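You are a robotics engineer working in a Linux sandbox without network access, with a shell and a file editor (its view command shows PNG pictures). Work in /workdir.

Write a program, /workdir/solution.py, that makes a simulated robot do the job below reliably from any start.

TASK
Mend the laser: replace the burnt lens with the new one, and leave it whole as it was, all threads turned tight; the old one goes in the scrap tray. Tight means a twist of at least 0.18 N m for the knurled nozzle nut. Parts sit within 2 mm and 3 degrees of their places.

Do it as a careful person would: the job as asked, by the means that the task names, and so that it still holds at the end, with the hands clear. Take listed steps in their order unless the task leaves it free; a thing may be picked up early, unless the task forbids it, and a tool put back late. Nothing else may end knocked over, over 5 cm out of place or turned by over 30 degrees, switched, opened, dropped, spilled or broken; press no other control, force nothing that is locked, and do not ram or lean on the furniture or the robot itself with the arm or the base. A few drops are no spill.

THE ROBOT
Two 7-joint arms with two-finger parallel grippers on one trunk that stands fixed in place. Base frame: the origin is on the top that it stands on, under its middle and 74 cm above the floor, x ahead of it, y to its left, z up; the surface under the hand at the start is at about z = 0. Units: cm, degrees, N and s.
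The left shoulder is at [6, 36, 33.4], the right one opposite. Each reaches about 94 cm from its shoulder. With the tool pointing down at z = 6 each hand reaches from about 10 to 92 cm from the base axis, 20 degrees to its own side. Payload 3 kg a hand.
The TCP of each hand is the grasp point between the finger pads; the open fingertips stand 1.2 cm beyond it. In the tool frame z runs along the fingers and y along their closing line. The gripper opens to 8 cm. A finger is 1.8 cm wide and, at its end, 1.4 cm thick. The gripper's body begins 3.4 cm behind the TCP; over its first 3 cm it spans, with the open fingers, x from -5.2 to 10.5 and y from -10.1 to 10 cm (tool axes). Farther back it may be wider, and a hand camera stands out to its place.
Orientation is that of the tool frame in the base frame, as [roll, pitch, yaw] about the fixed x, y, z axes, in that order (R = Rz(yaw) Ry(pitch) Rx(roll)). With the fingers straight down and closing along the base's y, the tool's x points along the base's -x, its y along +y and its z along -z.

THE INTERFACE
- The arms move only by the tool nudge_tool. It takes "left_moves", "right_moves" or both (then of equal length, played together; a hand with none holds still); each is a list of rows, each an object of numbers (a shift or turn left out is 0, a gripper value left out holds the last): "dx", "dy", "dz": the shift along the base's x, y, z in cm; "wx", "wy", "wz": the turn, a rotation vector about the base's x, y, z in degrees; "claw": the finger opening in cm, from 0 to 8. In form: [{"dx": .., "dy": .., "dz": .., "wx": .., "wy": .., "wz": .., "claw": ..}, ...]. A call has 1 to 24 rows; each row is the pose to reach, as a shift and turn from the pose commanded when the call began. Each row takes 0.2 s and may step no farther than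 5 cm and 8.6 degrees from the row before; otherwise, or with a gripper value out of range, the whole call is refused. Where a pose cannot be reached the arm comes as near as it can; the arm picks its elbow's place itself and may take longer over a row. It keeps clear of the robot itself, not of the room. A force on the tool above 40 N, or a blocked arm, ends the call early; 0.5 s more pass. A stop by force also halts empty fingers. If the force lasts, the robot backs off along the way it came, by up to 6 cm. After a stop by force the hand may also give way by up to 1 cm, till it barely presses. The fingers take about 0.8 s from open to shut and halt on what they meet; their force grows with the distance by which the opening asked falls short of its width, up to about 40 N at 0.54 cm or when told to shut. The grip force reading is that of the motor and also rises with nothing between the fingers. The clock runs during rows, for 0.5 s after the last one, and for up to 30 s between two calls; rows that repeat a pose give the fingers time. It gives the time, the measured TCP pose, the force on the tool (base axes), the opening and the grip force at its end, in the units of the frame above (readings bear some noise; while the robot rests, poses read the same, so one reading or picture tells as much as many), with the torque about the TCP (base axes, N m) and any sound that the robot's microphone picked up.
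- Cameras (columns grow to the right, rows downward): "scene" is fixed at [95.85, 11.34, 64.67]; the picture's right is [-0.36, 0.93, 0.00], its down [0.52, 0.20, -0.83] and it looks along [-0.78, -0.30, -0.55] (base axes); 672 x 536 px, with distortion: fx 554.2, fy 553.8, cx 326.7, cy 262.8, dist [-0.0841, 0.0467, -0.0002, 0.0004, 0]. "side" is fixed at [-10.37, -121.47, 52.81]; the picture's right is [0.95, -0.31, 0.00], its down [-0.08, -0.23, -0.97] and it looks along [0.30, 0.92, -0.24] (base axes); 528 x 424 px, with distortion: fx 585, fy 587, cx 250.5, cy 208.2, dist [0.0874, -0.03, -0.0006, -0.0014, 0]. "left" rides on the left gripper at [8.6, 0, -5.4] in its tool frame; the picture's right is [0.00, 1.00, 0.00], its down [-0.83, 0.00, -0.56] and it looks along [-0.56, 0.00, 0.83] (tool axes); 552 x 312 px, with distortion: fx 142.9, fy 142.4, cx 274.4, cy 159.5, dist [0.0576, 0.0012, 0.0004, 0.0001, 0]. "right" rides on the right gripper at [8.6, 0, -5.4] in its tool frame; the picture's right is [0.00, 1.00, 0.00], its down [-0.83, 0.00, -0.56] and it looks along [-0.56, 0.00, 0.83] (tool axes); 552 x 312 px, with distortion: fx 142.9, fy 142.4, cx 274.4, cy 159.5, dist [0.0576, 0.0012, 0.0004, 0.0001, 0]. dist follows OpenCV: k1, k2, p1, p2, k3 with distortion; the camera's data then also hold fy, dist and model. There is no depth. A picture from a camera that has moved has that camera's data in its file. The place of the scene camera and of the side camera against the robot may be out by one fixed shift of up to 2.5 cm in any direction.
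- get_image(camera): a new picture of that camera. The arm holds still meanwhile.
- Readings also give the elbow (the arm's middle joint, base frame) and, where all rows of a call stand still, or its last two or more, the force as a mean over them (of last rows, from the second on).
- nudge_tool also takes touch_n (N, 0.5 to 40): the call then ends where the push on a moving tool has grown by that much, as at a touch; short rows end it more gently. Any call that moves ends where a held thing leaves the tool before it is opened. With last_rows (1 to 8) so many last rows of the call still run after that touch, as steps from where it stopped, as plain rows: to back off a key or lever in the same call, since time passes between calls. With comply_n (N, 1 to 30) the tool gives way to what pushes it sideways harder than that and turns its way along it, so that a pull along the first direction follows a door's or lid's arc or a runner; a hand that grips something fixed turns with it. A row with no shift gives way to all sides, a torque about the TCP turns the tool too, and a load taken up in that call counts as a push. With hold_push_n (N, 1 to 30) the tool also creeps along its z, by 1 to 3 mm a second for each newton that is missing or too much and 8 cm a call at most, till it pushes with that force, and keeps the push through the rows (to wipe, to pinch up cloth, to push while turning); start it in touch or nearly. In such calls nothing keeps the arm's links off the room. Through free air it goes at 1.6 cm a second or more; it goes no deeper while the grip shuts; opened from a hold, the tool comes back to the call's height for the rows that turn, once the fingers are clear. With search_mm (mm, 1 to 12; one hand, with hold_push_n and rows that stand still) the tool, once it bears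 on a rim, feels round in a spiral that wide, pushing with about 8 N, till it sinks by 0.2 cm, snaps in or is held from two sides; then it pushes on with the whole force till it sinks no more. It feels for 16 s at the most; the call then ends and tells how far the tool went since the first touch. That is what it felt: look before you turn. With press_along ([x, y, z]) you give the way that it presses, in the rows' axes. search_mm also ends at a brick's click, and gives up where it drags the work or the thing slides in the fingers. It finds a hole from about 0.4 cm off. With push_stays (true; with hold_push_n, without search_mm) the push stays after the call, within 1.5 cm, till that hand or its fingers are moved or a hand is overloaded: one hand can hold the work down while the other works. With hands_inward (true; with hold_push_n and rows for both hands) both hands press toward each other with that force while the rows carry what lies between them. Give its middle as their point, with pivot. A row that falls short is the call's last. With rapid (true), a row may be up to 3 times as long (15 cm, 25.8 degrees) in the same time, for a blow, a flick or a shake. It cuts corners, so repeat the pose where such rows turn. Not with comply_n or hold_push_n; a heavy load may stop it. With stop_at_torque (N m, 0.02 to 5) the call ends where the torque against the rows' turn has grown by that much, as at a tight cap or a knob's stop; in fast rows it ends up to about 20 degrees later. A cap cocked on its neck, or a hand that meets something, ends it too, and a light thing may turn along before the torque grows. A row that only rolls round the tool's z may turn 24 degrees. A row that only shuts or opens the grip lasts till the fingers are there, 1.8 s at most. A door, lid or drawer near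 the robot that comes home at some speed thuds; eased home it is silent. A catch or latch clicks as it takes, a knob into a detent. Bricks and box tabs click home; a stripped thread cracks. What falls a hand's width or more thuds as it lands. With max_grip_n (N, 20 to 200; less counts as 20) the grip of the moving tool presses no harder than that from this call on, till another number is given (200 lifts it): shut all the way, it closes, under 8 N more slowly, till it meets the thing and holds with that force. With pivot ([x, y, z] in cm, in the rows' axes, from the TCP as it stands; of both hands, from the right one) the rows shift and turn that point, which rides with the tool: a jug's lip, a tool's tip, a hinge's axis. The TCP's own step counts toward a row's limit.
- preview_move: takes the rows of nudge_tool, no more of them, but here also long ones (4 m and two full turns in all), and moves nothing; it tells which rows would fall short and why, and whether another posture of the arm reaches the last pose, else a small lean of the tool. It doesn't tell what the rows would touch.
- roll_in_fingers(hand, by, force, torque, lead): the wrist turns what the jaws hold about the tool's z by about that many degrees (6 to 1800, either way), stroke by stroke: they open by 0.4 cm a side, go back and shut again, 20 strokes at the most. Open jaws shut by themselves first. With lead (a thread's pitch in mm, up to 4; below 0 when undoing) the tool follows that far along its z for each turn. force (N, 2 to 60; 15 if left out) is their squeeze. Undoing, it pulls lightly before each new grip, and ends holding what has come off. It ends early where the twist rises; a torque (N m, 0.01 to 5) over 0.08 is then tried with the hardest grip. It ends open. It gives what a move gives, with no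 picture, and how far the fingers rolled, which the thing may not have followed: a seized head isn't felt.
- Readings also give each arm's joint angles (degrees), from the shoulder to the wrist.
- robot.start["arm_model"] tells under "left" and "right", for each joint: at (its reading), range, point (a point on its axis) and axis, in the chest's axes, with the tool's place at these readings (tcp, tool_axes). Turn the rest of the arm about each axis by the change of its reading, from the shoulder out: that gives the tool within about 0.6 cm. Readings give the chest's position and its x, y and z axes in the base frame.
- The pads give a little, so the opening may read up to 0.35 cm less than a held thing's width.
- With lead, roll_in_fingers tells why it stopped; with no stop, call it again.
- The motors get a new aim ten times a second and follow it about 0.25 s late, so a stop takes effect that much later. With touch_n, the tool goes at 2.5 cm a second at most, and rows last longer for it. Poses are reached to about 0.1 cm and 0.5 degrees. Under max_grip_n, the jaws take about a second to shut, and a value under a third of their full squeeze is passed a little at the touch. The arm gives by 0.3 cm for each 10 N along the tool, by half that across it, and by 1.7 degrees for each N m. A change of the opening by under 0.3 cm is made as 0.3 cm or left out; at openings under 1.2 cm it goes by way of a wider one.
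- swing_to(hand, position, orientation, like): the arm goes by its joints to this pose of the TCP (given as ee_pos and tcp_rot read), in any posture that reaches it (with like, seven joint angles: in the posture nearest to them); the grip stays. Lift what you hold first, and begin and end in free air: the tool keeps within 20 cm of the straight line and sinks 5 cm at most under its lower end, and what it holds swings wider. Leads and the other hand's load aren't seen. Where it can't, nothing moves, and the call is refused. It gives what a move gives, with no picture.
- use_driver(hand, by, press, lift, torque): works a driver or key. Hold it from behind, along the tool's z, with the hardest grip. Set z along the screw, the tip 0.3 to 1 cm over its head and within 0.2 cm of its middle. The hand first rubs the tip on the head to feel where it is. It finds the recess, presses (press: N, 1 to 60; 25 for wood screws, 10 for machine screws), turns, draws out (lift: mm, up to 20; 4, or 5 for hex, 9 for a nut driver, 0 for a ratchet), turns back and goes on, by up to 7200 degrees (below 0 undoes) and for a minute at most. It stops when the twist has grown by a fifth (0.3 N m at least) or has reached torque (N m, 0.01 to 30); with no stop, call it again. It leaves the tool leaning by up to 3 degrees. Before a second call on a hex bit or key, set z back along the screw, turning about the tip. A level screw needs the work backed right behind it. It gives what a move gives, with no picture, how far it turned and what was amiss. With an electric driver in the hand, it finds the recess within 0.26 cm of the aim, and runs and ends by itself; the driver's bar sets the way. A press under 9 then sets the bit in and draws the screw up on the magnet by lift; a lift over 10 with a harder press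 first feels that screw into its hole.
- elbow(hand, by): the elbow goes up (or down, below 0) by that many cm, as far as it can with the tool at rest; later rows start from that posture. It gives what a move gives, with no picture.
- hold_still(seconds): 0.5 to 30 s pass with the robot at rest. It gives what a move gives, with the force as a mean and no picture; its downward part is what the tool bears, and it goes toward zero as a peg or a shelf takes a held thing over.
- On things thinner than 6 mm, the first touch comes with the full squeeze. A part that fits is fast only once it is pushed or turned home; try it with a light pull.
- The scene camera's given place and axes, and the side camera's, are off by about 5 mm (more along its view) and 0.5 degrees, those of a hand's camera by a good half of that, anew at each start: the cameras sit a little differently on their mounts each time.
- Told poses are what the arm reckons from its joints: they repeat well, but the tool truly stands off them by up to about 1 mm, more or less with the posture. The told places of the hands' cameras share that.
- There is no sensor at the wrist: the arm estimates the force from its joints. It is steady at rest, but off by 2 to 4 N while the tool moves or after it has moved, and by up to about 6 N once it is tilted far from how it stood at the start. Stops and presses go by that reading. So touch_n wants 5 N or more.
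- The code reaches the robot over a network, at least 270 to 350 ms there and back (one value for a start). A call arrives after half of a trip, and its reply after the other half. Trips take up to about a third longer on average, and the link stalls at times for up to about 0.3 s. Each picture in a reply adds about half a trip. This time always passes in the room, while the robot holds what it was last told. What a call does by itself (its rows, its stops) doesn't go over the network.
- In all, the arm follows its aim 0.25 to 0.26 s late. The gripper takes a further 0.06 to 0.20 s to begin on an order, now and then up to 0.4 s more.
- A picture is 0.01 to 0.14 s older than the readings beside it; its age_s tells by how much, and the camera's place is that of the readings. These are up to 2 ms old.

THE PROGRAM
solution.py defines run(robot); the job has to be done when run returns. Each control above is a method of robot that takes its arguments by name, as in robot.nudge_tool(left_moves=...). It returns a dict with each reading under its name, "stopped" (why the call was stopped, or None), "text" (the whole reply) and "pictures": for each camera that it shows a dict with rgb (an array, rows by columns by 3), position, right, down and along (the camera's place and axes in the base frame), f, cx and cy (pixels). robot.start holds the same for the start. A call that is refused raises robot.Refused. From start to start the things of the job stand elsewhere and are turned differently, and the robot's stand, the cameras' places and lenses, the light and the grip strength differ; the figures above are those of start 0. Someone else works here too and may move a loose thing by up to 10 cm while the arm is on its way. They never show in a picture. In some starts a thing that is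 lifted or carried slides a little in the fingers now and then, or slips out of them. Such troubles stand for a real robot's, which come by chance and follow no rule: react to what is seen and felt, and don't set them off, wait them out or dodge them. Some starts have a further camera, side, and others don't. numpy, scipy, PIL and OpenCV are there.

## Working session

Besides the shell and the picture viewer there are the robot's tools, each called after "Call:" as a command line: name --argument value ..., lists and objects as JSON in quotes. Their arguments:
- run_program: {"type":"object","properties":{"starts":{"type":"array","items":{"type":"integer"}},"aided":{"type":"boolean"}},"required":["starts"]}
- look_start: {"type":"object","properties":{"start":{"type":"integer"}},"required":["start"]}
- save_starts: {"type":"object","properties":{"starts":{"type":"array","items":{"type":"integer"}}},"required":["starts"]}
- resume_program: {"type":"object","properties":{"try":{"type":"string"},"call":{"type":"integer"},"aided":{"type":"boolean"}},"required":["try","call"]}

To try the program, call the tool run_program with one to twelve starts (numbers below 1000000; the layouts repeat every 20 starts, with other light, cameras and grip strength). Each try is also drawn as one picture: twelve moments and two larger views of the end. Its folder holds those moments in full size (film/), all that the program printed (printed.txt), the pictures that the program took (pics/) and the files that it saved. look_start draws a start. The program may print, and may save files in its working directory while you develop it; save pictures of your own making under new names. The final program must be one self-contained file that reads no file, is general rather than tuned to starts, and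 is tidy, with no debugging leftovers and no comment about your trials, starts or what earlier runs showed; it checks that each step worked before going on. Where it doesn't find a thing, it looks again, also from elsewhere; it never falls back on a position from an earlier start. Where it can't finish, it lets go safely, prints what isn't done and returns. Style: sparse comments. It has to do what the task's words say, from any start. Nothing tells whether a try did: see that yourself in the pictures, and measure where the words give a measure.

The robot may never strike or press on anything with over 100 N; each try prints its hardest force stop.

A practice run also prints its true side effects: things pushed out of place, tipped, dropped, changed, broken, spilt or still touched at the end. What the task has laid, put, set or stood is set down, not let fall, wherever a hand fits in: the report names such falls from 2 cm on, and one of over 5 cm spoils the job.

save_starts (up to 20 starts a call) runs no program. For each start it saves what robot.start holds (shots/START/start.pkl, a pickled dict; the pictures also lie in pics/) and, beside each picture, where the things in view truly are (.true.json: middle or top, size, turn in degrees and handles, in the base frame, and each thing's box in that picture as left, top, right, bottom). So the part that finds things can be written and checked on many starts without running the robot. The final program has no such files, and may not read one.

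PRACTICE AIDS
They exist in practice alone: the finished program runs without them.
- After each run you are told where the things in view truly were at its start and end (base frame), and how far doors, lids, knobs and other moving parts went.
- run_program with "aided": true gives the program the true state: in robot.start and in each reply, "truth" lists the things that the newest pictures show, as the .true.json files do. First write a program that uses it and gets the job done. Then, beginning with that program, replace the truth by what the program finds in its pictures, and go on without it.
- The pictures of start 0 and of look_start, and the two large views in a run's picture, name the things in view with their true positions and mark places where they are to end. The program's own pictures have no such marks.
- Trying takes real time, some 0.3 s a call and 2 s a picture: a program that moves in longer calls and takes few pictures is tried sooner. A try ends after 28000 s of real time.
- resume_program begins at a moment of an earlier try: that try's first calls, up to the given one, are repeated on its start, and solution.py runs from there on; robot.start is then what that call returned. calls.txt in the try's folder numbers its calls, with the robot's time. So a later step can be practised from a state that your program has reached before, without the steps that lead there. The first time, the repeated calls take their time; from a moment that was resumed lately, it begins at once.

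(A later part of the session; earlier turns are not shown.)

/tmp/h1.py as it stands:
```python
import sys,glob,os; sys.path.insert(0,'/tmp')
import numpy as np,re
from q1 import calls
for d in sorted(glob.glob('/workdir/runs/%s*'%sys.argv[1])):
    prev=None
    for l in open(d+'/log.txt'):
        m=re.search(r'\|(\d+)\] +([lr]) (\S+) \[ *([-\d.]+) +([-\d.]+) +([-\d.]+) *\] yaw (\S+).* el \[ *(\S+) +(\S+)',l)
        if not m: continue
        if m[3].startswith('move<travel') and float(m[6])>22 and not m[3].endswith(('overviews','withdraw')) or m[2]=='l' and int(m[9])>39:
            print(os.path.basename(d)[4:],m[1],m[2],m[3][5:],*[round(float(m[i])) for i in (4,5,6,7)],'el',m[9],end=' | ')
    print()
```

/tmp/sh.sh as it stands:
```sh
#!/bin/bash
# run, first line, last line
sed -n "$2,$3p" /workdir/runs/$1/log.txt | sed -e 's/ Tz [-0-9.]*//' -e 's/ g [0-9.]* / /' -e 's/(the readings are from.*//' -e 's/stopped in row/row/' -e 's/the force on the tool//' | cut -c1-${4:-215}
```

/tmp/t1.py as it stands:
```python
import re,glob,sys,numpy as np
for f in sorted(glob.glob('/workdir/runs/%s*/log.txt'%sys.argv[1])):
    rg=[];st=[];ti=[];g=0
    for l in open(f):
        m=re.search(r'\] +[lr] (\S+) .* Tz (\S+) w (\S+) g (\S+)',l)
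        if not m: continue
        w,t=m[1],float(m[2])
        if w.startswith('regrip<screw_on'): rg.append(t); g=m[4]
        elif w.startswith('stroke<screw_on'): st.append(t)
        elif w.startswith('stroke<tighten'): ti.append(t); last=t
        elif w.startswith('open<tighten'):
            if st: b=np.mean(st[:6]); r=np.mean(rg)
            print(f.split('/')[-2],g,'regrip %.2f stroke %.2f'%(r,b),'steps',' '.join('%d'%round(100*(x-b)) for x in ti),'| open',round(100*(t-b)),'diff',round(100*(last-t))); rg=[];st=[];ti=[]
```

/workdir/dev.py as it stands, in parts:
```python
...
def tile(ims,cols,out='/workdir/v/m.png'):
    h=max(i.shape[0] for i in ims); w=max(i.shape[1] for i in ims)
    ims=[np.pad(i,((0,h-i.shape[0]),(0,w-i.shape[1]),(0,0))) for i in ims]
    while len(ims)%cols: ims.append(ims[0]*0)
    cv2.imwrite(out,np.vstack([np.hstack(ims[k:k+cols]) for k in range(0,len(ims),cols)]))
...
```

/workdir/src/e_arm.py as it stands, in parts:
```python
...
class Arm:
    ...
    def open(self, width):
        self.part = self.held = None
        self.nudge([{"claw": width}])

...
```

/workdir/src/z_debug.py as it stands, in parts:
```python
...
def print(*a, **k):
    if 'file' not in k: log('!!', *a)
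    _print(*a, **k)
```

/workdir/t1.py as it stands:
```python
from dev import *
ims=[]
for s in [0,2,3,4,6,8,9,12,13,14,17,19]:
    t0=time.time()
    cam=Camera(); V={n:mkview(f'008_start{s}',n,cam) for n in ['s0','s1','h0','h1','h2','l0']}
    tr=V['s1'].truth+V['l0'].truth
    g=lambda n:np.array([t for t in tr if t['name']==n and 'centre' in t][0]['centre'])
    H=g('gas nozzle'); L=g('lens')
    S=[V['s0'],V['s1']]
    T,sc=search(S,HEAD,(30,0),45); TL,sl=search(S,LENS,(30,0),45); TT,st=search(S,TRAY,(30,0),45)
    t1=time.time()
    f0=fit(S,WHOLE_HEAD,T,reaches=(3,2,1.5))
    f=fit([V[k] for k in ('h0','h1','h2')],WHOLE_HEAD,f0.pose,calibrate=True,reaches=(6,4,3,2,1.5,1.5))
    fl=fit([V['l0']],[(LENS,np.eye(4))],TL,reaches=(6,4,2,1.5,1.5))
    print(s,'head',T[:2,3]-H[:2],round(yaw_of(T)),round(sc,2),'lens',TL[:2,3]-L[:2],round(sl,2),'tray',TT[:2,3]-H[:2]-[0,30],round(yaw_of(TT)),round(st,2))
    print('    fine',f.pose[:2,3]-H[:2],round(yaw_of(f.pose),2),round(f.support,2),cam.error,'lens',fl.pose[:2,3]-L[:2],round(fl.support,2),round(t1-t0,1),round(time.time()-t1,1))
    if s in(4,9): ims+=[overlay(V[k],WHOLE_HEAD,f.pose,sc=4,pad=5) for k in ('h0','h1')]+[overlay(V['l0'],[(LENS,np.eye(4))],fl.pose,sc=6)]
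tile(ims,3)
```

```bash
cd /workdir && cp -r src /tmp/src_v3 && python3 /tmp/t1.py 022; python3 /tmp/h1.py 022 | cut -c1-700; cat /tmp/q1.py; cat ik.py | head -60
```

```text
022_start1 34.0 regrip -0.07 stroke -0.02 steps -9 -4 -1 -1 -8 -4 -1 -4 12 0 9 31 -4 10 -7 23 40 | open -4 diff 44
022_start1 34.1 regrip -0.04 stroke -0.10 steps -3 -7 -4 12 0 6 -5 14 9 28 42 9 42 | open 3 diff 39
022_start1 34.1 regrip -0.04 stroke -0.10 steps 13 28 18 20 28 5 11 37 | open 3 diff 34
022_start10 37.1 regrip 0.00 stroke 0.03 steps -3 1 3 -4 8 -3 10 18 10 39 33 | open 13 diff 20
022_start10 37.0 regrip 0.04 stroke 0.01 steps 18 8 1 -6 -15 6 -8 -4 22 52 32 44 | open 12 diff 33
022_start10 37.0 regrip 0.04 stroke 0.01 steps 22 52 26 26 30 16 20 36 16 26 32 4 10 45 38 34 10 28 12 6 24 36 18 32 40 2 20 52 27 34 27 12 48 10 30 50 -6 38 | open 12 diff 26
022_start14 42.0 regrip -0.03 stroke -0.04 steps 0 2 -11 5 -1 -11 10 0 13 30 20 5 0 26 | open 3 diff 23
022_start14 42.0 regrip -0.04 stroke -0.12 steps 10 2 4 16 14 -10 14 16 6 10 53 18 50 -2 36 | open -2 diff 39
022_start14 42.0 regrip -0.04 stroke -0.12 steps 26 24 20 38 10 4 26 26 20 46 20 30 29 | open 16 diff 12
022_start18 34.4 regrip 0.06 stroke 0.05 steps -2 -9 -10 -1 2 3 -1 -3 12 33 17 29 8 3 10 28 28 1 26 31 0 20 40 17 20 52 | open 10 diff 42
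022_start18 34.4 regrip 0.05 stroke 0.06 steps -5 -5 -9 1 -8 -4 5 -13 6 24 21 15 35 -4 48 | open -6 diff 54
022_start18 34.4 regrip 0.05 stroke 0.06 steps 21 36 14 17 21 6 -3 3 13 24 11 0 24 24 | open 4 diff 20
022_start6 40.1 regrip 0.08 stroke 0.08 steps -22 -14 7 -12 -11 3 0 -1 19 1 39 18 25 | open -10 diff 35
022_start6 39.6 regrip 0.01 stroke 0.02 steps -4 10 -1 -9 3 -1 -2 15 13 42 38 31 | open 5 diff 26
022_start6 39.6 regrip 0.01 stroke 0.02 steps 28 7 39 1 27 | open 3 diff 24
022_start7 37.8 regrip 0.00 stroke -0.07 steps -14 10 8 1 0 1 -8 6 5 48 46 29 | open 0 diff 29
022_start7 38.2 regrip -0.07 stroke -0.02 steps -8 -12 7 2 3 11 2 3 20 21 26 | open 0 diff 26
022_start7 38.2 regrip -0.07 stroke -0.02 steps 37 39 9 8 22 0 14 62 16 22 45 17 11 29 | open -5 diff 34
022_start8 38.1 regrip -0.01 stroke 0.06 steps -2 -10 -2 -8 -8 2 2 -5 10 14 18 15 | open -13 diff 28
022_start8 37.7 regrip -0.05 stroke -0.01 steps 3 -7 2 -8 2 1 4 0 10 19 30 21 | open 4 diff 17
022_start8 37.7 regrip -0.05 stroke -0.01 steps 32 -5 14 39 -5 10 31 | open -5 diff 36
022_start9 35.9 regrip -0.03 stroke -0.11 steps 11 11 -1 13 -9 11 19 6 34 14 26 38 34 | open 7 diff 27
022_start9 36.3 regrip -0.03 stroke 0.01 steps 0 11 -1 -16 16 13 16 10 2 9 35 | open 2 diff 33
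022_start9 36.3 regrip -0.03 stroke 0.01 steps 33 -3 36 32 | open 3 diff 29
start0 186 l travel<pick_up 48 -4 29 -4 el 27 | start0 207 l travel<close_views 30 -14 25 -94 el 26 | 
start1 33 l travel<close_views 28 -30 30 123 el 16 | start1 35 l travel<close_views 45 -6 30 -132 el 28 | start1 36 l travel<close_views 47 19 30 -28 el 37 | start1 38 l travel<close_views 38 37 30 76 el 31 | start1 54 l travel<close_views 33 -16 27 -92 el 24 | start1 97 l travel<approach_fitted 36 -22 25 -2 el 19 | start1 98 l travel<approach_fitted 31 -11 25 -91 el 27 | start1 99 l travel<approach_fitted 26 0 25 180 el 36 | start1 131 l travel<approach_fitted 34 8 26 13 el 36 | start1 132 l travel<approach_fitted 31 1 26 -83 el 35 | start1 133 l travel<approach_fitted 26 -6 26 -180 el 33 | start1 142 l travel<park 26 -6 25 -180 el 32 | start1 143 l travel<park 40 18 25 160 el 41 | start1 1
start10 110 l travel<park 31 -1 25 -180 el 33 | start10 111 l travel<park 48 14 25 -180 el 33 | start10 174 l travel<pick_up 52 1 33 -124 el 30 | 
start14 28 l travel<close_views 26 -12 24 -179 el 28 | start14 34 l travel<close_views 28 -20 25 -86 el 23 | start14 36 l travel<close_views 31 -30 26 6 el 15 | start14 43 l travel<approach_fitted 26 -12 23 -180 el 27 | start14 121 l travel<park 26 -6 25 -180 el 32 | start14 122 l travel<park 40 22 25 -180 el 41 | start14 131 l travel<approach_fitted 40 22 26 -179 el 38 | start14 132 l travel<approach_fitted 26 -6 26 -90 el 31 | start14 201 l travel<pick_up 54 -5 38 -34 el 27 | start14 202 l travel<pick_up 27 -30 29 -60 el 16 | start14 211 l travel<install 27 -30 26 -60 el 17 | start14 214 l travel<install 26 -6 26 -90 el 32 | start14 246 l travel<pick_up 26 -6 26 -90 el 32 | start14 247 l t
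start15 8 l travel<calibrate 31 -6 25 -179 el 31 | start15 115 l travel<park 31 -6 25 -180 el 31 | start15 117 l travel<park 32 -26 25 -180 el 17 | start15 143 l travel<withdraw 28 10 24 -90 el 41 | start15 162 r travel<approach_fitted 31 -6 25 90 el -39 | start15 170 r travel<discard 31 -6 25 90 el -39 | start15 171 r travel<discard 31 24 25 46 el -18 | start15 213 r travel<pick_up 35 -32 23 21 el -34 | 
start18 187 l travel<pick_up 49 -2 32 -94 el 29 | start18 207 l travel<close_views 29 -12 25 -94 el 27 | 
start3 106 l travel<park 26 -6 25 180 el 32 | start3 107 l travel<park 44 20 25 180 el 36 | start3 115 l travel<approach_fitted 44 20 26 180 el 37 | start3 116 l travel<approach_fitted 26 -6 26 -90 el 31 | start3 179 l travel<pick_up 43 0 29 -4 el 31 | start3 256 l travel<pick_up 39 16 26 164 el 35 | start3 257 l travel<pick_up 41 14 26 -98 el 31 | start3 259 l travel<pick_up 43 13 26 0 el 32 | start3 283 l travel<pick_up 26 -6 25 -1 el 32 | start3 284 l travel<pick_up 38 10 25 -90 el 37 | start3 292 l travel<install 38 10 26 -90 el 37 | start3 293 l travel<install 26 0 26 -90 el 36 | 
start4 21 l travel<close_views 21 -17 25 176 el 26 | start4 24 l travel<close_views 31 0 25 -72 el 34 | start4 25 l travel<close_views 32 17 25 39 el 39 | start4 32 l travel<approach_fitted 32 17 24 159 el 38 | start4 33 l travel<approach_fitted 21 -17 24 180 el 26 | start4 67 l travel<approach_fitted 34 -26 25 12 el 16 | start4 68 l travel<approach_fitted 27 -16 25 -84 el 25 | start4 69 l travel<approach_fitted 21 -6 25 -180 el 34 | start4 147 l travel<park 21 -11 26 -90 el 30 | start4 149 l travel<park 38 22 26 -50 el 42 | start4 171 r travel<pick_up 38 22 25 120 el -17 | start4 180 r travel<discard 38 22 25 120 el -17 | start4 181 r travel<discard 21 19 25 135 el -23 | 
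start6 119 l travel<park 31 -11 26 180 el 28 | start6 120 l travel<park 32 -26 26 100 el 18 | start6 128 l travel<approach_fitted 32 -26 24 100 el 17 | start6 129 l travel<approach_fitted 32 -18 25 -175 el 22 | start6 130 l travel<approach_fitted 31 -11 25 -90 el 27 | start6 195 l travel<pick_up 44 1 31 -74 el 32 | start6 244 l travel<install 21 10 15 -100 el 43 | start6 245 l ghten<travel<install 21 10 15 -100 el 42 | start6 246 l ghten<travel<install 21 10 15 -100 el 42 | start6 247 l ghten<travel<install 21 11 15 -100 el 42 | start6 248 l ghten<travel<install 22 11 15 -100 el 42 | start6 249 l ghten<travel<install 22 11 15 -100 el 42 | start6 265 l travel<pick_up 31 -11 25 -90 el 27 | sta
start7 43 l travel<close_views 27 -8 24 -96 el 30 | start7 135 l travel<park 31 -1 25 180 el 33 | start7 136 l travel<park 36 -24 25 160 el 18 | start7 144 l travel<approach_fitted 36 -24 25 160 el 18 | start7 145 l travel<approach_fitted 31 -1 25 -90 el 34 | start7 181 r travel<approach_fitted 31 -1 24 90 el -35 | start7 190 r travel<discard 31 -1 25 90 el -36 | start7 191 r travel<discard 31 29 25 45 el -15 | start7 206 l travel<pick_up 45 0 33 -59 el 31 | 
start8 13 r travel<calibrate 50 -28 35 -18 el -33 | start8 15 r travel<calibrate 31 4 28 1 el -32 | start8 62 r travel<park 31 -2 25 -117 el -35 | start8 64 r travel<park 34 -14 25 -137 el -42 | start8 72 r travel<approach_fitted 34 -14 24 -137 el -41 | start8 73 r travel<approach_fitted 31 10 24 180 el -28 | start8 97 r travel<park 31 10 25 -102 el -28 | start8 103 r travel<park 28 20 25 -102 el -23 | start8 112 r travel<approach_fitted 28 20 25 -102 el -22 | start8 113 r travel<approach_fitted 31 4 25 -180 el -32 | start8 121 r travel<park 31 4 25 -180 el -32 | start8 122 r travel<park 16 10 25 140 el -31 | start8 154 r travel<approach_fitted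 31 4 25 90 el -32 | start8 162 r travel<discard
start9 184 l travel<pick_up 55 2 38 -129 el 30 | start9 185 l travel<pick_up 35 -19 29 110 el 23 | start9 194 l travel<install 35 -19 26 110 el 22 | start9 195 l travel<install 31 -13 26 -170 el 27 | start9 196 l travel<install 26 -6 26 -90 el 32 | start9 250 l travel<pick_up 26 -6 25 -20 el 32 | start9 251 l travel<pick_up 30 10 25 -90 el 41 | start9 260 l travel<install 30 10 26 -90 el 41 | start9 261 l travel<install 26 -1 26 -90 el 36 | 
import pickle,sys,numpy as np
np.set_printoptions(precision=0,suppress=True,linewidth=200)
def calls(run):
    f=open(f'/workdir/runs/{run}/calls.pkl','rb'); out=[]
    while True:
        try: out.append(pickle.load(f))
        except EOFError: return out
if __name__=='__main__':
    import cv2
    runs=sys.argv[1:]; H=130; img=np.full((H*len(runs),1400,3),255,np.uint8)
    for r,run in enumerate(runs):
        C=[c for c in calls(run) if c[0]=='left']; y0=r*H+H//2
        cv2.line(img,(0,y0),(1400,y0),(200,200,200)); cv2.line(img,(0,r*H),(1400,r*H),(0,0,0))
        for f,col in ((lambda c:c[5][2]*0.5,(0,0,255)),(lambda c:c[5][1],(0,160,0)),(lambda c:(c[6][1]-36)*2,(255,0,0))):
            cv2.polylines(img,[np.array([(4*i,y0-f(c)) for i,c in enumerate(C)]).astype(np.int32)],False,col)
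        cv2.putText(img,run+' max el y %.0f'%max(c[6][1] for c in C),(5,r*H+14),0,0.45,(0,0,0))
    cv2.imwrite('/workdir/v/m.png',img)
import numpy as np,pickle
from scipy.spatial.transform import Rotation as Rot
from scipy.optimize import least_squares
from lib0 import down
d=pickle.load(open('shots/0/start.pkl','rb'))
def fk(side,q):
    m=d['arm_model'][side]; p=np.array(m['tcp']); A=np.array(m['tool_axes']).T
    for i in range(6,-1,-1):
        R=Rot.from_rotvec(np.array(m['axis'][i])*(q[i]-m['at'][i]),degrees=True).as_matrix()
        c=np.array(m['point'][i]); p=c+R@(p-c); A=R@A
    return p+[0,0,33.4],A
def ik(side,p,R,q0=None):
    m=d['arm_model'][side]; rg=np.array(m['range'])
    def f(q):
        P,A=fk(side,q); return np.r_[P-p,Rot.from_matrix(A@R.as_matrix().T).as_rotvec()*20,(q[2])*0.0005]
    r=least_squares(f,m['at'],bounds=(rg[:,0],rg[:,1]))
    return r.x.round(0),np.abs(r.fun[:6]).max().round(2)
if __name__=='__main__':
  for z in (2,8,16,25):
    print(z,[(r,)+tuple(ik('left',np.array([6+r,36,z]),down(-90))[0][[1,3,5]])+(ik('left',np.array([6+r,36,z]),down(-90))[1],) for r in (20,24,27,29,31,75,80)])
```

```bash
cd /workdir && grep -n '!!' runs/022_start15/log.txt | head; wc -l runs/022_start15/log.txt; n=$(grep -n '!!' runs/022_start15/log.txt | head -1 | cut -d: -f1); /tmp/sh.sh 022_start15 $((n-45)) $((n+14)) 200; cat x6.py; cat runs/023_start0/printed.txt | head -50
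```

```text
265:[474|232] !! Trying again: the right hand was held up on its way.
272:[478|236] !! Trying again: the right hand was held up on its way.
279:[483|240] !! Trying again: the right hand was held up on its way.
286:[487|244] !! Trying again: the right hand was held up on its way.
293:[492|248] !! Stopped: the right hand was held up on its way. Not done: fit the new lens; fit the pressure ring; fit the gas nozzle; fit the nozzle nut; fit the nozzle nut; check the nuts
297 runs/022_start15/log.txt
[415|194]    preview l [ 16.02 -24.09   1.82] yaw -160 tilt 22 False
[415|195]    preview l [ 15.76 -24.01   1.92] yaw -110 tilt 12 False
[415|196]    preview l [ 15.85 -24.07   1.92] yaw -140 tilt 12 False
[415|197]    preview l [ 15.89 -24.17   1.92] yaw -170 tilt 12 False
[415|198]    preview l [ 15.69 -24.21   1.97] yaw 90 tilt 0 False
[415|199]    preview l [ 16.24 -24.01   1.65] yaw 20 tilt 40 False
[415|200]    preview l [ 15.9  -24.21   1.93] yaw 0 tilt 12 False
[415|201]    preview l [ 16.04 -24.27   1.83] yaw 170 tilt 22 False
[415|202]    preview l [ 15.63 -23.86   1.82] yaw -80 tilt 22 False
[415|203]    preview l [ 15.69 -24.     1.92] yaw 90 tilt 12 False
[415|204]    preview l [ 16.06 -24.34   1.79] yaw -20 tilt 25 False
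[415|204] -> plan_pick new lens False cpu 2.0
[415|204] == relay new lens
[425|205]    l move<travel<withdraw [61.96 28.02 48.04] yaw -8.3 tilt 0.1 F [-0.6, -0.8, -0.5] w 6.71 q1,3,7 13 -5 0 el [15 35 65]  
[427|206]    l straighten<travel<withdraw [61.82 28.01 48.04] yaw -8.3 tilt 0.1 F [-0.7, -0.7, -0.6] w 6.71 q1,3,7 13 -5 0 el [14 35 65]  
[428|207]    l straighten<travel<withdraw [61.76 27.93 48.01] yaw -8.3 tilt 0.1 F [-0.6, -0.8, -0.7] w 6.71 q1,3,7 13 -5 0 el [14 35 65]  
[430|208]    l straighten<travel<withdraw [61.66 27.86 48.03] yaw -8.3 tilt 0.1 F [-0.6, -0.7, -0.9] w 6.71 q1,3,7 13 -5 0 el [14 35 65]  
[431|209]    l straighten<travel<withdraw [61.61 27.81 48.02] yaw -8.3 tilt 0.1 F [-0.5, -0.4, -1.1] w 6.71 q1,3,7 13 -5 0 el [14 35 65]  
[433|210]    l straighten<travel<withdraw [61.53 27.74 48.02] yaw -8.3 tilt 0.1 F [-0.5, -0.3, -1.3] w 6.71 q1,3,7 13 -5 0 el [14 35 65]  
[433|211]    preview r [ 15.79 -23.63   1.65] yaw 80 tilt 40 True
[433|211] -> plan_pick new lens True cpu 0.2
[435|212]    r open<spread<pick_up [ 39.88 -61.96  41.94] yaw -37.2 tilt 0.3 F [0.5, 0.1, 0.2] w 6.71 q1,3,7 -31 -6 2 el [  1 -34  66]  
[438|213]    r move<travel<pick_up [ 34.96 -32.41  23.37] yaw 21.3 tilt 20.2 F [1.1, -0.5, 0.5] w 6.71 q1,3,7 -4 14 -14 el [  0 -34  65]  
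[441|214]    r move<travel<pick_up [ 15.8  -23.63   4.73] yaw 80.2 tilt 40.1 F [1.0, -0.8, -0.2] w 6.71 q1,3,7 18 39 4 el [ 14 -28  64]  
[443|215]    r straighten<travel<pick_up [ 15.69 -23.65   4.74] yaw 80.1 tilt 40.1 F [0.4, -1.0, -0.9] w 6.71 q1,3,7 46 13 0 el [ 12 -27  64]  
[446|216]    r move<descend_onto<pick_up [ 15.79 -23.58   2.16] yaw 80.1 tilt 40.0 F [1.5, -1.2, 0.6] w 6.71 q1,3,7 46 11 4 el [ 15 -24  62]  
[447|217]    r move<descend_onto<pick_up [ 15.8  -23.66   1.62] yaw 80.2 tilt 39.9 F [1.3, -0.4, 0.2] w 6.71 q1,3,7 47 10 6 el [ 16 -23  62]  
[449|218]    r settle<descend_onto<pick_up [ 15.8  -23.66   1.62] yaw 79.7 tilt 40.0 F [1.2, -0.7, 0.2] w 6.71 q1,3,7 47 10 6 el [ 16 -23  62]  
[451|219]    r close<grip<pick_up [ 15.8  -23.66   1.62] yaw 79.8 tilt 40.0 F [1.4, -0.5, 0.1] w 5.11 q1,3,7 46 10 6 el [ 16 -23  62]  
[453|220]    r move<pick_up<relay [ 15.81 -23.62   4.63] yaw 79.8 tilt 40.0 F [1.2, -0.5, -0.5] w 5.11 q1,3,7 46 13 0 el [ 12 -27  64]  
[453|221]    preview r [17.9   8.56  1.62] yaw 100 tilt 41 True
[453|221] -> plan_spot new lens True cpu 0.2
[456|222]    r move<travel<park [ 15.79 -23.67  12.58] yaw 79.7 tilt 40.0 F [0.6, -0.8, -0.4] w 5.11 q1,3,7 49 16 -12 el [  3 -36  66]  
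[457|223]    r straighten<travel<park [ 15.71 -23.63  12.6 ] yaw 79.7 tilt 40.0 F [0.8, -0.7, -0.5] w 5.11 q1,3,7 60 4 -8 el [  5 -37  66]  
[461|224]    r move<travel<park [17.88  8.53 12.62] yaw 99.9 tilt 40.7 F [-0.2, -0.7, 0.7] w 5.11 q1,3,7 70 10 -9 el [ 12 -16  58]  
[462|225]    r move<travel<park [17.92  8.5   4.53] yaw 99.7 tilt 40.9 F [0.4, -0.2, 0.6] w 5.11 q1,3,7 70 10 -7 el [ 13 -12  54]  
[464|226]    r move<set_down<park [17.9   8.57  3.15] yaw 99.7 tilt 40.9 F [1.3, -1.1, 0.0] w 5.11 q1,3,7 70 10 -6 el [ 13 -11  53]  
[468|227]    r lower<set_down<park [17.94  8.62  1.68] yaw 99.7 tilt 40.8 F [0.8, -1.1, 1.3] w 5.11 q1,3,7 71 9 -6 el [ 13 -11  52] row 12 (right hand):  changed by as much as was asked 
[469|228]    r open<set_down<park [17.94  8.62  1.68] yaw 99.7 tilt 40.8 F [0.7, -0.9, 0.9] w 6.71 q1,3,7 71 9 -6 el [ 13 -11  52]  
[471|229]    r move<set_down<park [17.88  8.59  6.16] yaw 99.7 tilt 40.8 F [-0.9, 0.2, -0.9] w 6.71 q1,3,7 70 10 -7 el [ 13 -13  55]  
[471|230] look 19 look<follow<park lag [ 0.   -0.    0.02]
[471|230] -> follow new lens True [18.19  8.35 -0.  ] [([18.1, 8.1, 1.0], 99.0, 0)]
[471|230] == take new lens
[473|231]    r move<travel<withdraw [17.91  8.59 13.56] yaw 99.7 tilt 40.7 F [0.5, -0.3, -0.5] w 6.71 q1,3,7 69 12 -9 el [ 12 -16  58]  ['right hand out of reach, approached as far as the arm can: row
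[474|232]    r move<travel<withdraw [17.92  8.61 13.55] yaw 99.7 tilt 40.8 F [0.5, -0.4, -0.4] w 6.71 q1,3,7 69 12 -9 el [ 12 -16  58]  ['right hand out of reach, approached as far as the arm can: row
[474|232] !! Trying again: the right hand was held up on its way.
[474|232] == recover new lens
[475|233]    r open<recover<persist [17.92  8.61 13.55] yaw 99.7 tilt 40.8 F [0.5, -0.4, -0.5] w 6.71 q1,3,7 69 12 -9 el [ 12 -16  58]  
[476|234]    r recover<persist<run [17.92  8.62 13.61] yaw 99.7 tilt 40.8 F [0.5, -0.3, -0.7] w 6.71 q1,3,7 69 12 -9 el [ 12 -16  59]  ['right hand out of reach, approached as far as the arm can: row 
[476|234] == take new lens
[477|235]    r move<travel<withdraw [17.93  8.62 13.6 ] yaw 99.7 tilt 40.8 F [0.5, -0.4, -0.7] w 6.71 q1,3,7 69 12 -9 el [ 12 -16  59]  ['right hand out of reach, approached as far as the arm can: row
[478|236]    r move<travel<withdraw [17.93  8.62 13.6 ] yaw 99.7 tilt 40.8 F [0.5, -0.2, -0.8] w 6.71 q1,3,7 69 12 -9 el [ 12 -16  59]  ['right hand out of reach, approached as far as the arm can: row
[478|236] !! Trying again: the right hand was held up on its way.
[478|236] == recover new lens
[480|237]    r open<recover<persist [17.93  8.62 13.6 ] yaw 99.7 tilt 40.8 F [0.5, -0.4, -0.7] w 6.71 q1,3,7 69 12 -9 el [ 12 -16  59]  
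[480|238]    r recover<persist<run [17.93  8.62 13.6 ] yaw 99.7 tilt 40.8 F [0.5, -0.3, -0.7] w 6.71 q1,3,7 69 12 -9 el [ 12 -16  59]  ['right hand out of reach, approached as far as the arm can: row 
[480|238] == take new lens
[482|239]    r move<travel<withdraw [17.92  8.62 13.6 ] yaw 99.7 tilt 40.8 F [0.5, -0.4, -0.5] w 6.71 q1,3,7 69 12 -9 el [ 12 -16  59]  ['right hand out of reach, approached as far as the arm can: row
[483|240]    r move<travel<withdraw [17.92  8.62 13.6 ] yaw 99.7 tilt 40.8 F [0.6, -0.4, -0.9] w 6.71 q1,3,7 69 12 -9 el [ 12 -16  59]  ['right hand out of reach, approached as far as the arm can: row
[483|240] !! Trying again: the right hand was held up on its way.


def run(robot):
    import re
    job = Job(robot); L, R = job.arms
    def pv(arm, T):
        poses = [arm.tool]
        for W in (raised(T, 8), T): poses += arm.line(W, 15, poses[-1], 60)
        t = robot.preview_move(**{f"{arm.side}_moves": arm.rows(poses[0], poses[1:25])})["text"]
        return t
    R.fly(tool_pose((40, -62, 42), -37)); L.fly(tool_pose((34, -10, 30), -30))
    print(pv(L, tool_pose((17.2, -30.5, 1.9), 0, 25)), file=LOG)
    print(pv(L, tool_pose((17.2, -30.5, 1.9), 40, 40)), file=LOG)
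    for rest in ((40, -62, 42), (20, -86, 42), (60, -36, 48), (56, -14, 50)):
        R.fly(tool_pose(rest, R.bearing(rest)))
        print('rest', rest, np.round(R.reading('joint angles')), file=LOG)
        for p in ((17.2, -30.5), (15.7, -24.2), (4.7, -20.3)):
            for lean in (0, 25, 40, 55):
                out = ''
                for yaw in range(-60, 181, 30):
                    t = pv(L, tool_pose((*p, 1.8), yaw, lean))
                    m = re.findall(r'short by ([\d.]+) cm', t)
                    out += ' %4s%s' % (m[-1] if m else '.', 'o' if 'other arm' in t else 't' if 'trunk' in t else 'r' if m else ' ')
                print(p, '%3d' % lean, out, file=LOG, flush=True)
```

```bash
cd /workdir && python3 - <<'E'
exec(open('dev.py').read())
ims=[]
for s in range(20):
    f=f'shots/{s}/pics/000_side.png'
    if os.path.exists(f):
        im=cv2.imread(f); cv2.putText(im,str(s),(5,25),0,0.9,(0,0,255),2); ims.append(cv2.resize(im,(400,320)))
print(len(ims)); tile(ims[:12],4)
E
```

```text
20
```

View /workdir/v/m.png

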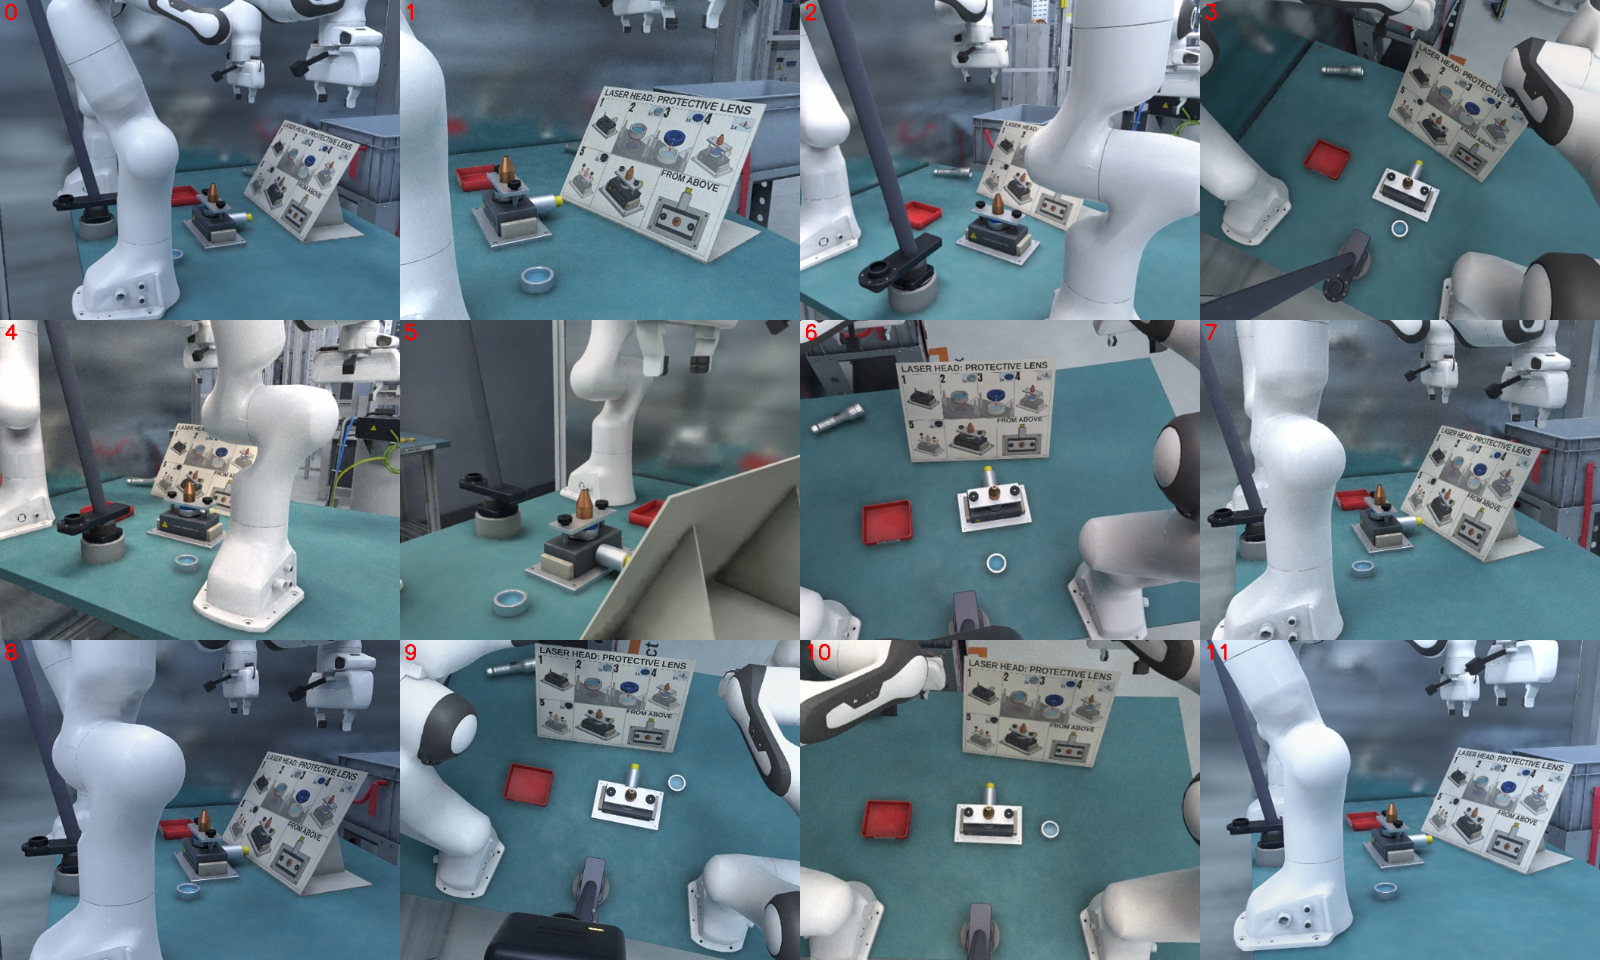

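```bash
cd /workdir && cat runs/023_start0/log.txt | cut -c1-260 | grep -v 'move<' | head -70; sed -n 263p runs/022_start15/log.txt | cut -c150-700; cat shots/8/pics/000_side.json | head -c 600
```

```text
[4|2]    r straighten<run<<module> [ 39.95 -62.02  42.1 ] yaw -36.8 tilt 0.1 F [0.4, 0.0, 1.3] Tz 0.04 w 8.0 g 0.1 q1,3,7 -32 -5 1 el [  1 -34  66]  
[8|4]    l straighten<run<<module> [ 34.   -10.04  30.02] yaw -30.0 tilt 0.4 F [1.1, -0.6, -0.9] Tz 0.09 w 8.0 g 0.0 q1,3,7 25 34 29 el [11 29 65]  
[10|5]    l straighten<run<<module> [ 34.   -10.04  30.02] yaw -30.0 tilt 0.4 F [1.1, -0.6, -0.8] Tz 0.1 w 8.0 g 0.1 q1,3,7 25 34 29 el [11 29 65]  
[12|6]    l straighten<run<<module> [ 34.   -10.04  30.02] yaw -30.0 tilt 0.4 F [1.1, -0.6, -0.9] Tz 0.1 w 8.0 g 0.1 q1,3,7 25 34 29 el [11 29 65]  
[13|7]    l straighten<run<<module> [ 34.   -10.04  30.02] yaw -30.0 tilt 0.4 F [1.1, -0.6, -0.9] Tz 0.09 w 8.0 g 0.0 q1,3,7 25 34 29 el [11 29 65]  
[15|8]    l straighten<run<<module> [ 34.   -10.04  30.02] yaw -30.0 tilt 0.4 F [1.1, -0.6, -0.8] Tz 0.09 w 8.0 g 0.0 q1,3,7 25 34 29 el [11 29 65]  
left hand would fall short: row 3, 4 (row 3: the arm would meet the other arm; short by 0.7 cm and 1.0 degrees; no clear posture reaches the last pose from here; it does with the tool turned by [-19.0, 21.0, 9.0] degrees about the base axes)
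left hand would fall short: row 4 (row 4: the arm would meet the robot's body; short by 3.6 cm and 0.0 degrees; no clear posture reaches the last pose from here; it does with the tool turned by [-10.0, 11.0, 0.0] degrees about the base axes)
rest (40, -62, 42) [-32. -24.  -5. 130.  -2.  73.   2.]
(17.2, -30.5)   0   6.7o  6.7o  6.6o  6.7o  6.4o  6.4o  6.5o  6.4o  7.1o
(17.2, -30.5)  25   7.7o  4.7r  0.7o  1.7o  4.4r  6.3o  5.2o  4.9o  1.2o
(17.2, -30.5)  40   6.7o  4.5o  1.0r  3.7r  4.0o  2.6o  2.4o  7.5o  5.9o
(17.2, -30.5)  55   6.9r  4.2r  1.1r    .   1.1o  4.5o  3.8o  7.8o  7.6o
(15.7, -24.2)   0   5.4o  5.4o  5.4o  5.4o  5.2o  5.2o  5.2o  5.3o  5.2o
(15.7, -24.2)  25   4.7o  4.4r  1.9o  5.0r  5.0r  5.0r  4.0o  4.3o  1.4o
(15.7, -24.2)  40   5.8r  5.1o  6.0r    .     .   1.8o  2.1o  6.5o  5.6o
(15.7, -24.2)  55   8.0o  3.9r  6.9r    .   0.5o  3.9o  3.8o  7.7o  7.7o
(4.7, -20.3)   0   7.7o  6.5o  0.5o  0.4o  1.6o  7.6o  3.9o  3.3o  0.4o
(4.7, -20.3)  25   6.9o 11.1o  5.6o  3.7r  3.3o  2.8o  9.1o  9.1o  5.6o
(4.7, -20.3)  40   4.8o  8.4o  6.2r  3.3r  1.0o  5.4o  5.5o  1.5o  0.8o
(4.7, -20.3)  55  11.5o  8.4r  7.2r  1.5r  3.4o  7.1o  6.8o  2.6o  1.9o
[66|11]    r straighten<run<<module> [ 19.98 -86.02  41.96] yaw -74.5 tilt 0.2 F [0.3, -0.2, 0.8] Tz -0.07 w 8.0 g 0.2 q1,3,7 -71 -4 0 el [  7 -40  66]  
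rest (20, -86, 42) [-71.  -8.  -4. 114.  -0.  73.   0.]
(17.2, -30.5)   0   8.9o  8.9o  8.9o  8.9o  1.8o  1.8o  8.7o  8.8o  8.8o
(17.2, -30.5)  25   7.7o  4.8r  1.0o  1.4o  4.5r  5.6o  5.8o  6.0o  2.9o
(17.2, -30.5)  40   8.7o  4.8r  1.0r  3.7r  4.5r  2.7o  3.2o  8.0o  7.4o
(17.2, -30.5)  55   8.7o  4.2r  1.1r    .   0.7o  5.0o  4.9o  1.0o  8.4o
(15.7, -24.2)   0   4.2o  4.2o  4.4o  4.4o  4.0o  4.0o  4.0o  4.0o  4.0o
(15.7, -24.2)  25   5.8o  3.8r  0.6r  5.0r  5.0r  5.0r  3.9r  3.6o  1.6o
(15.7, -24.2)  40   5.8o  4.7o  5.0r    .     .     .   1.3o  6.8o  6.4o
(15.7, -24.2)  55   7.0o  3.9r  7.1r    .     .     .   4.0o  0.6o  7.8o
(4.7, -20.3)   0   5.9r  5.6r  6.6o  3.9r  5.6o  3.4o  6.9o  6.6o  4.7r
(4.7, -20.3)  25   0.5o  9.6o  5.6o  3.7r  4.0r  5.0r  5.0r  7.8o  3.8o
(4.7, -20.3)  40   1.4o  8.5o  6.2r  3.3r    .     .     .   0.7o  0.6o
(4.7, -20.3)  55   0.9o  9.2o  7.2r  1.6r    .   6.2r  6.3o  2.7o  2.2o
[119|14]    r straighten<run<<module> [ 59.88 -36.01  48.06] yaw -0.1 tilt 0.4 F [1.1, 1.0, 1.8] Tz 0.12 w 8.0 g 0.1 q1,3,7 -3 3 0 el [ 12 -36  66]  
rest (60, -36, 48) [ -3.  -4.   3. 101.   0.  83.  -0.]
(17.2, -30.5)   0   6.6o  4.8r  3.9o  7.7o  5.5o  5.7o  4.9o  4.1o  1.9r
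(17.2, -30.5)  25   5.8o  5.5o  0.7o  1.8o  4.5r  0.4o  2.5o  2.2o 10.3o
(17.2, -30.5)  40   5.8r  4.2r  1.0r  3.7r  4.5r  7.1o  0.3o  4.9o  5.1o
(17.2, -30.5)  55   6.9r  4.2r  1.1r    .   4.8o  2.9o  2.2o  7.1o  6.8o
(15.7, -24.2)   0   3.1r  3.1r  2.8r  2.0o  1.6o  3.0r  3.1r  3.1r  1.7o
(15.7, -24.2)  25   4.7r  3.8o  0.6r  5.0r  5.0r  5.0r  1.6o  2.3o  9.8o
(15.7, -24.2)  40   6.1o  3.9r  5.0r    .     .     .   0.5o  4.9o  4.2o
(15.7, -24.2)  55   6.3r  3.9r  7.0r    .     .   2.6o  2.4o  6.3o  5.4o
(4.7, -20.3)   0  10.8o 10.8o 10.8o 10.8o  6.5o  4.5o  1.3o  1.4o 10.8o
(4.7, -20.3)  25  10.4o  7.6o  5.6r  3.7r  0.7o  0.8o  7.3o  7.3o  3.9o
(4.7, -20.3)  40   8.4o  9.3o  6.2r  3.3r  3.8o  3.9o  4.0o  9.2o  8.4o
(4.7, -20.3)  55  10.4o  8.4o  7.2r  1.5r  2.0o  5.8o  5.5o  1.1o  9.4o
rest (56, -14, 50) [ 8. -2. 15. 96.  0. 86. -0.]
(17.2, -30.5)   0   5.8o  4.8o  3.7o  6.1o  5.4o  5.7o  4.9o  3.3r  2.3o
(17.2, -30.5)  25   6.3o  4.1r  0.7o  1.4o  4.4r  5.9o  0.8o  0.9o  9.0o
(17.2, -30.5)  40   5.8r  4.2r  1.0r  3.7r  4.4r  5.5o  6.1o  4.7o  4.2o
(17.2, -30.5)  55   6.9r  4.2r  1.1r    .   4.5r  1.9o  1.5o  6.4o  5.9o
(15.7, -24.2)   0   3.1r  3.1r  2.8r  2.0o  1.6o  3.0r  3.1r  3.1r  1.5r
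(15.7, -24.2)  25   5.0o  3.8r  0.4r  5.0r  5.0r  5.0r  3.9r  1.1o  8.7o
(15.7, -24.2)  40   5.2r  3.9r  6.0r    .     .     .   5.7o  4.0o  3.0o
(15.7, -24.2)  55   6.3r  3.9r  6.9r    .     .   1.7o  1.7o  5.7o  4.7o
(4.7, -20.3)   0   9.0o  9.0o  9.0o  9.0o  1.5o  1.6o  9.2o  9.2o  9.1o
(4.7, -20.3)  25   9.3o  7.5o  5.5r  3.7r  4.0r  5.0r  6.1o  6.2o  2.8o
(4.7, -20.3)  40   8.4o  7.9o  6.2r  3.3r    .   2.9o  3.1o  8.4o  7.6o
(4.7, -20.3)  55  10.5o  7.9r  7.2r  1.5r  1.0o  5.0o  4.8o  9.7o  8.8o
 ['right hand out of reach, approached as far as the arm can: row 2 (row 2: the arm would meet the other arm; short by 0.6 cm and 0.0 degrees)']
{"position": [2.36, -99.77, 42.56], "right": [0.9687, -0.2481, 0.0], "down": [-0.0545, -0.213, -0.9755], "along": [0.242, 0.945, -0.2199], "f": 585.0, "cx": 250.5, "cy": 208.2, "fy": 587.0, "dist": [0.0874, -0.03, -0.0006, -0.0014, 0], "model": "radial", "age_s": 0.063}
```

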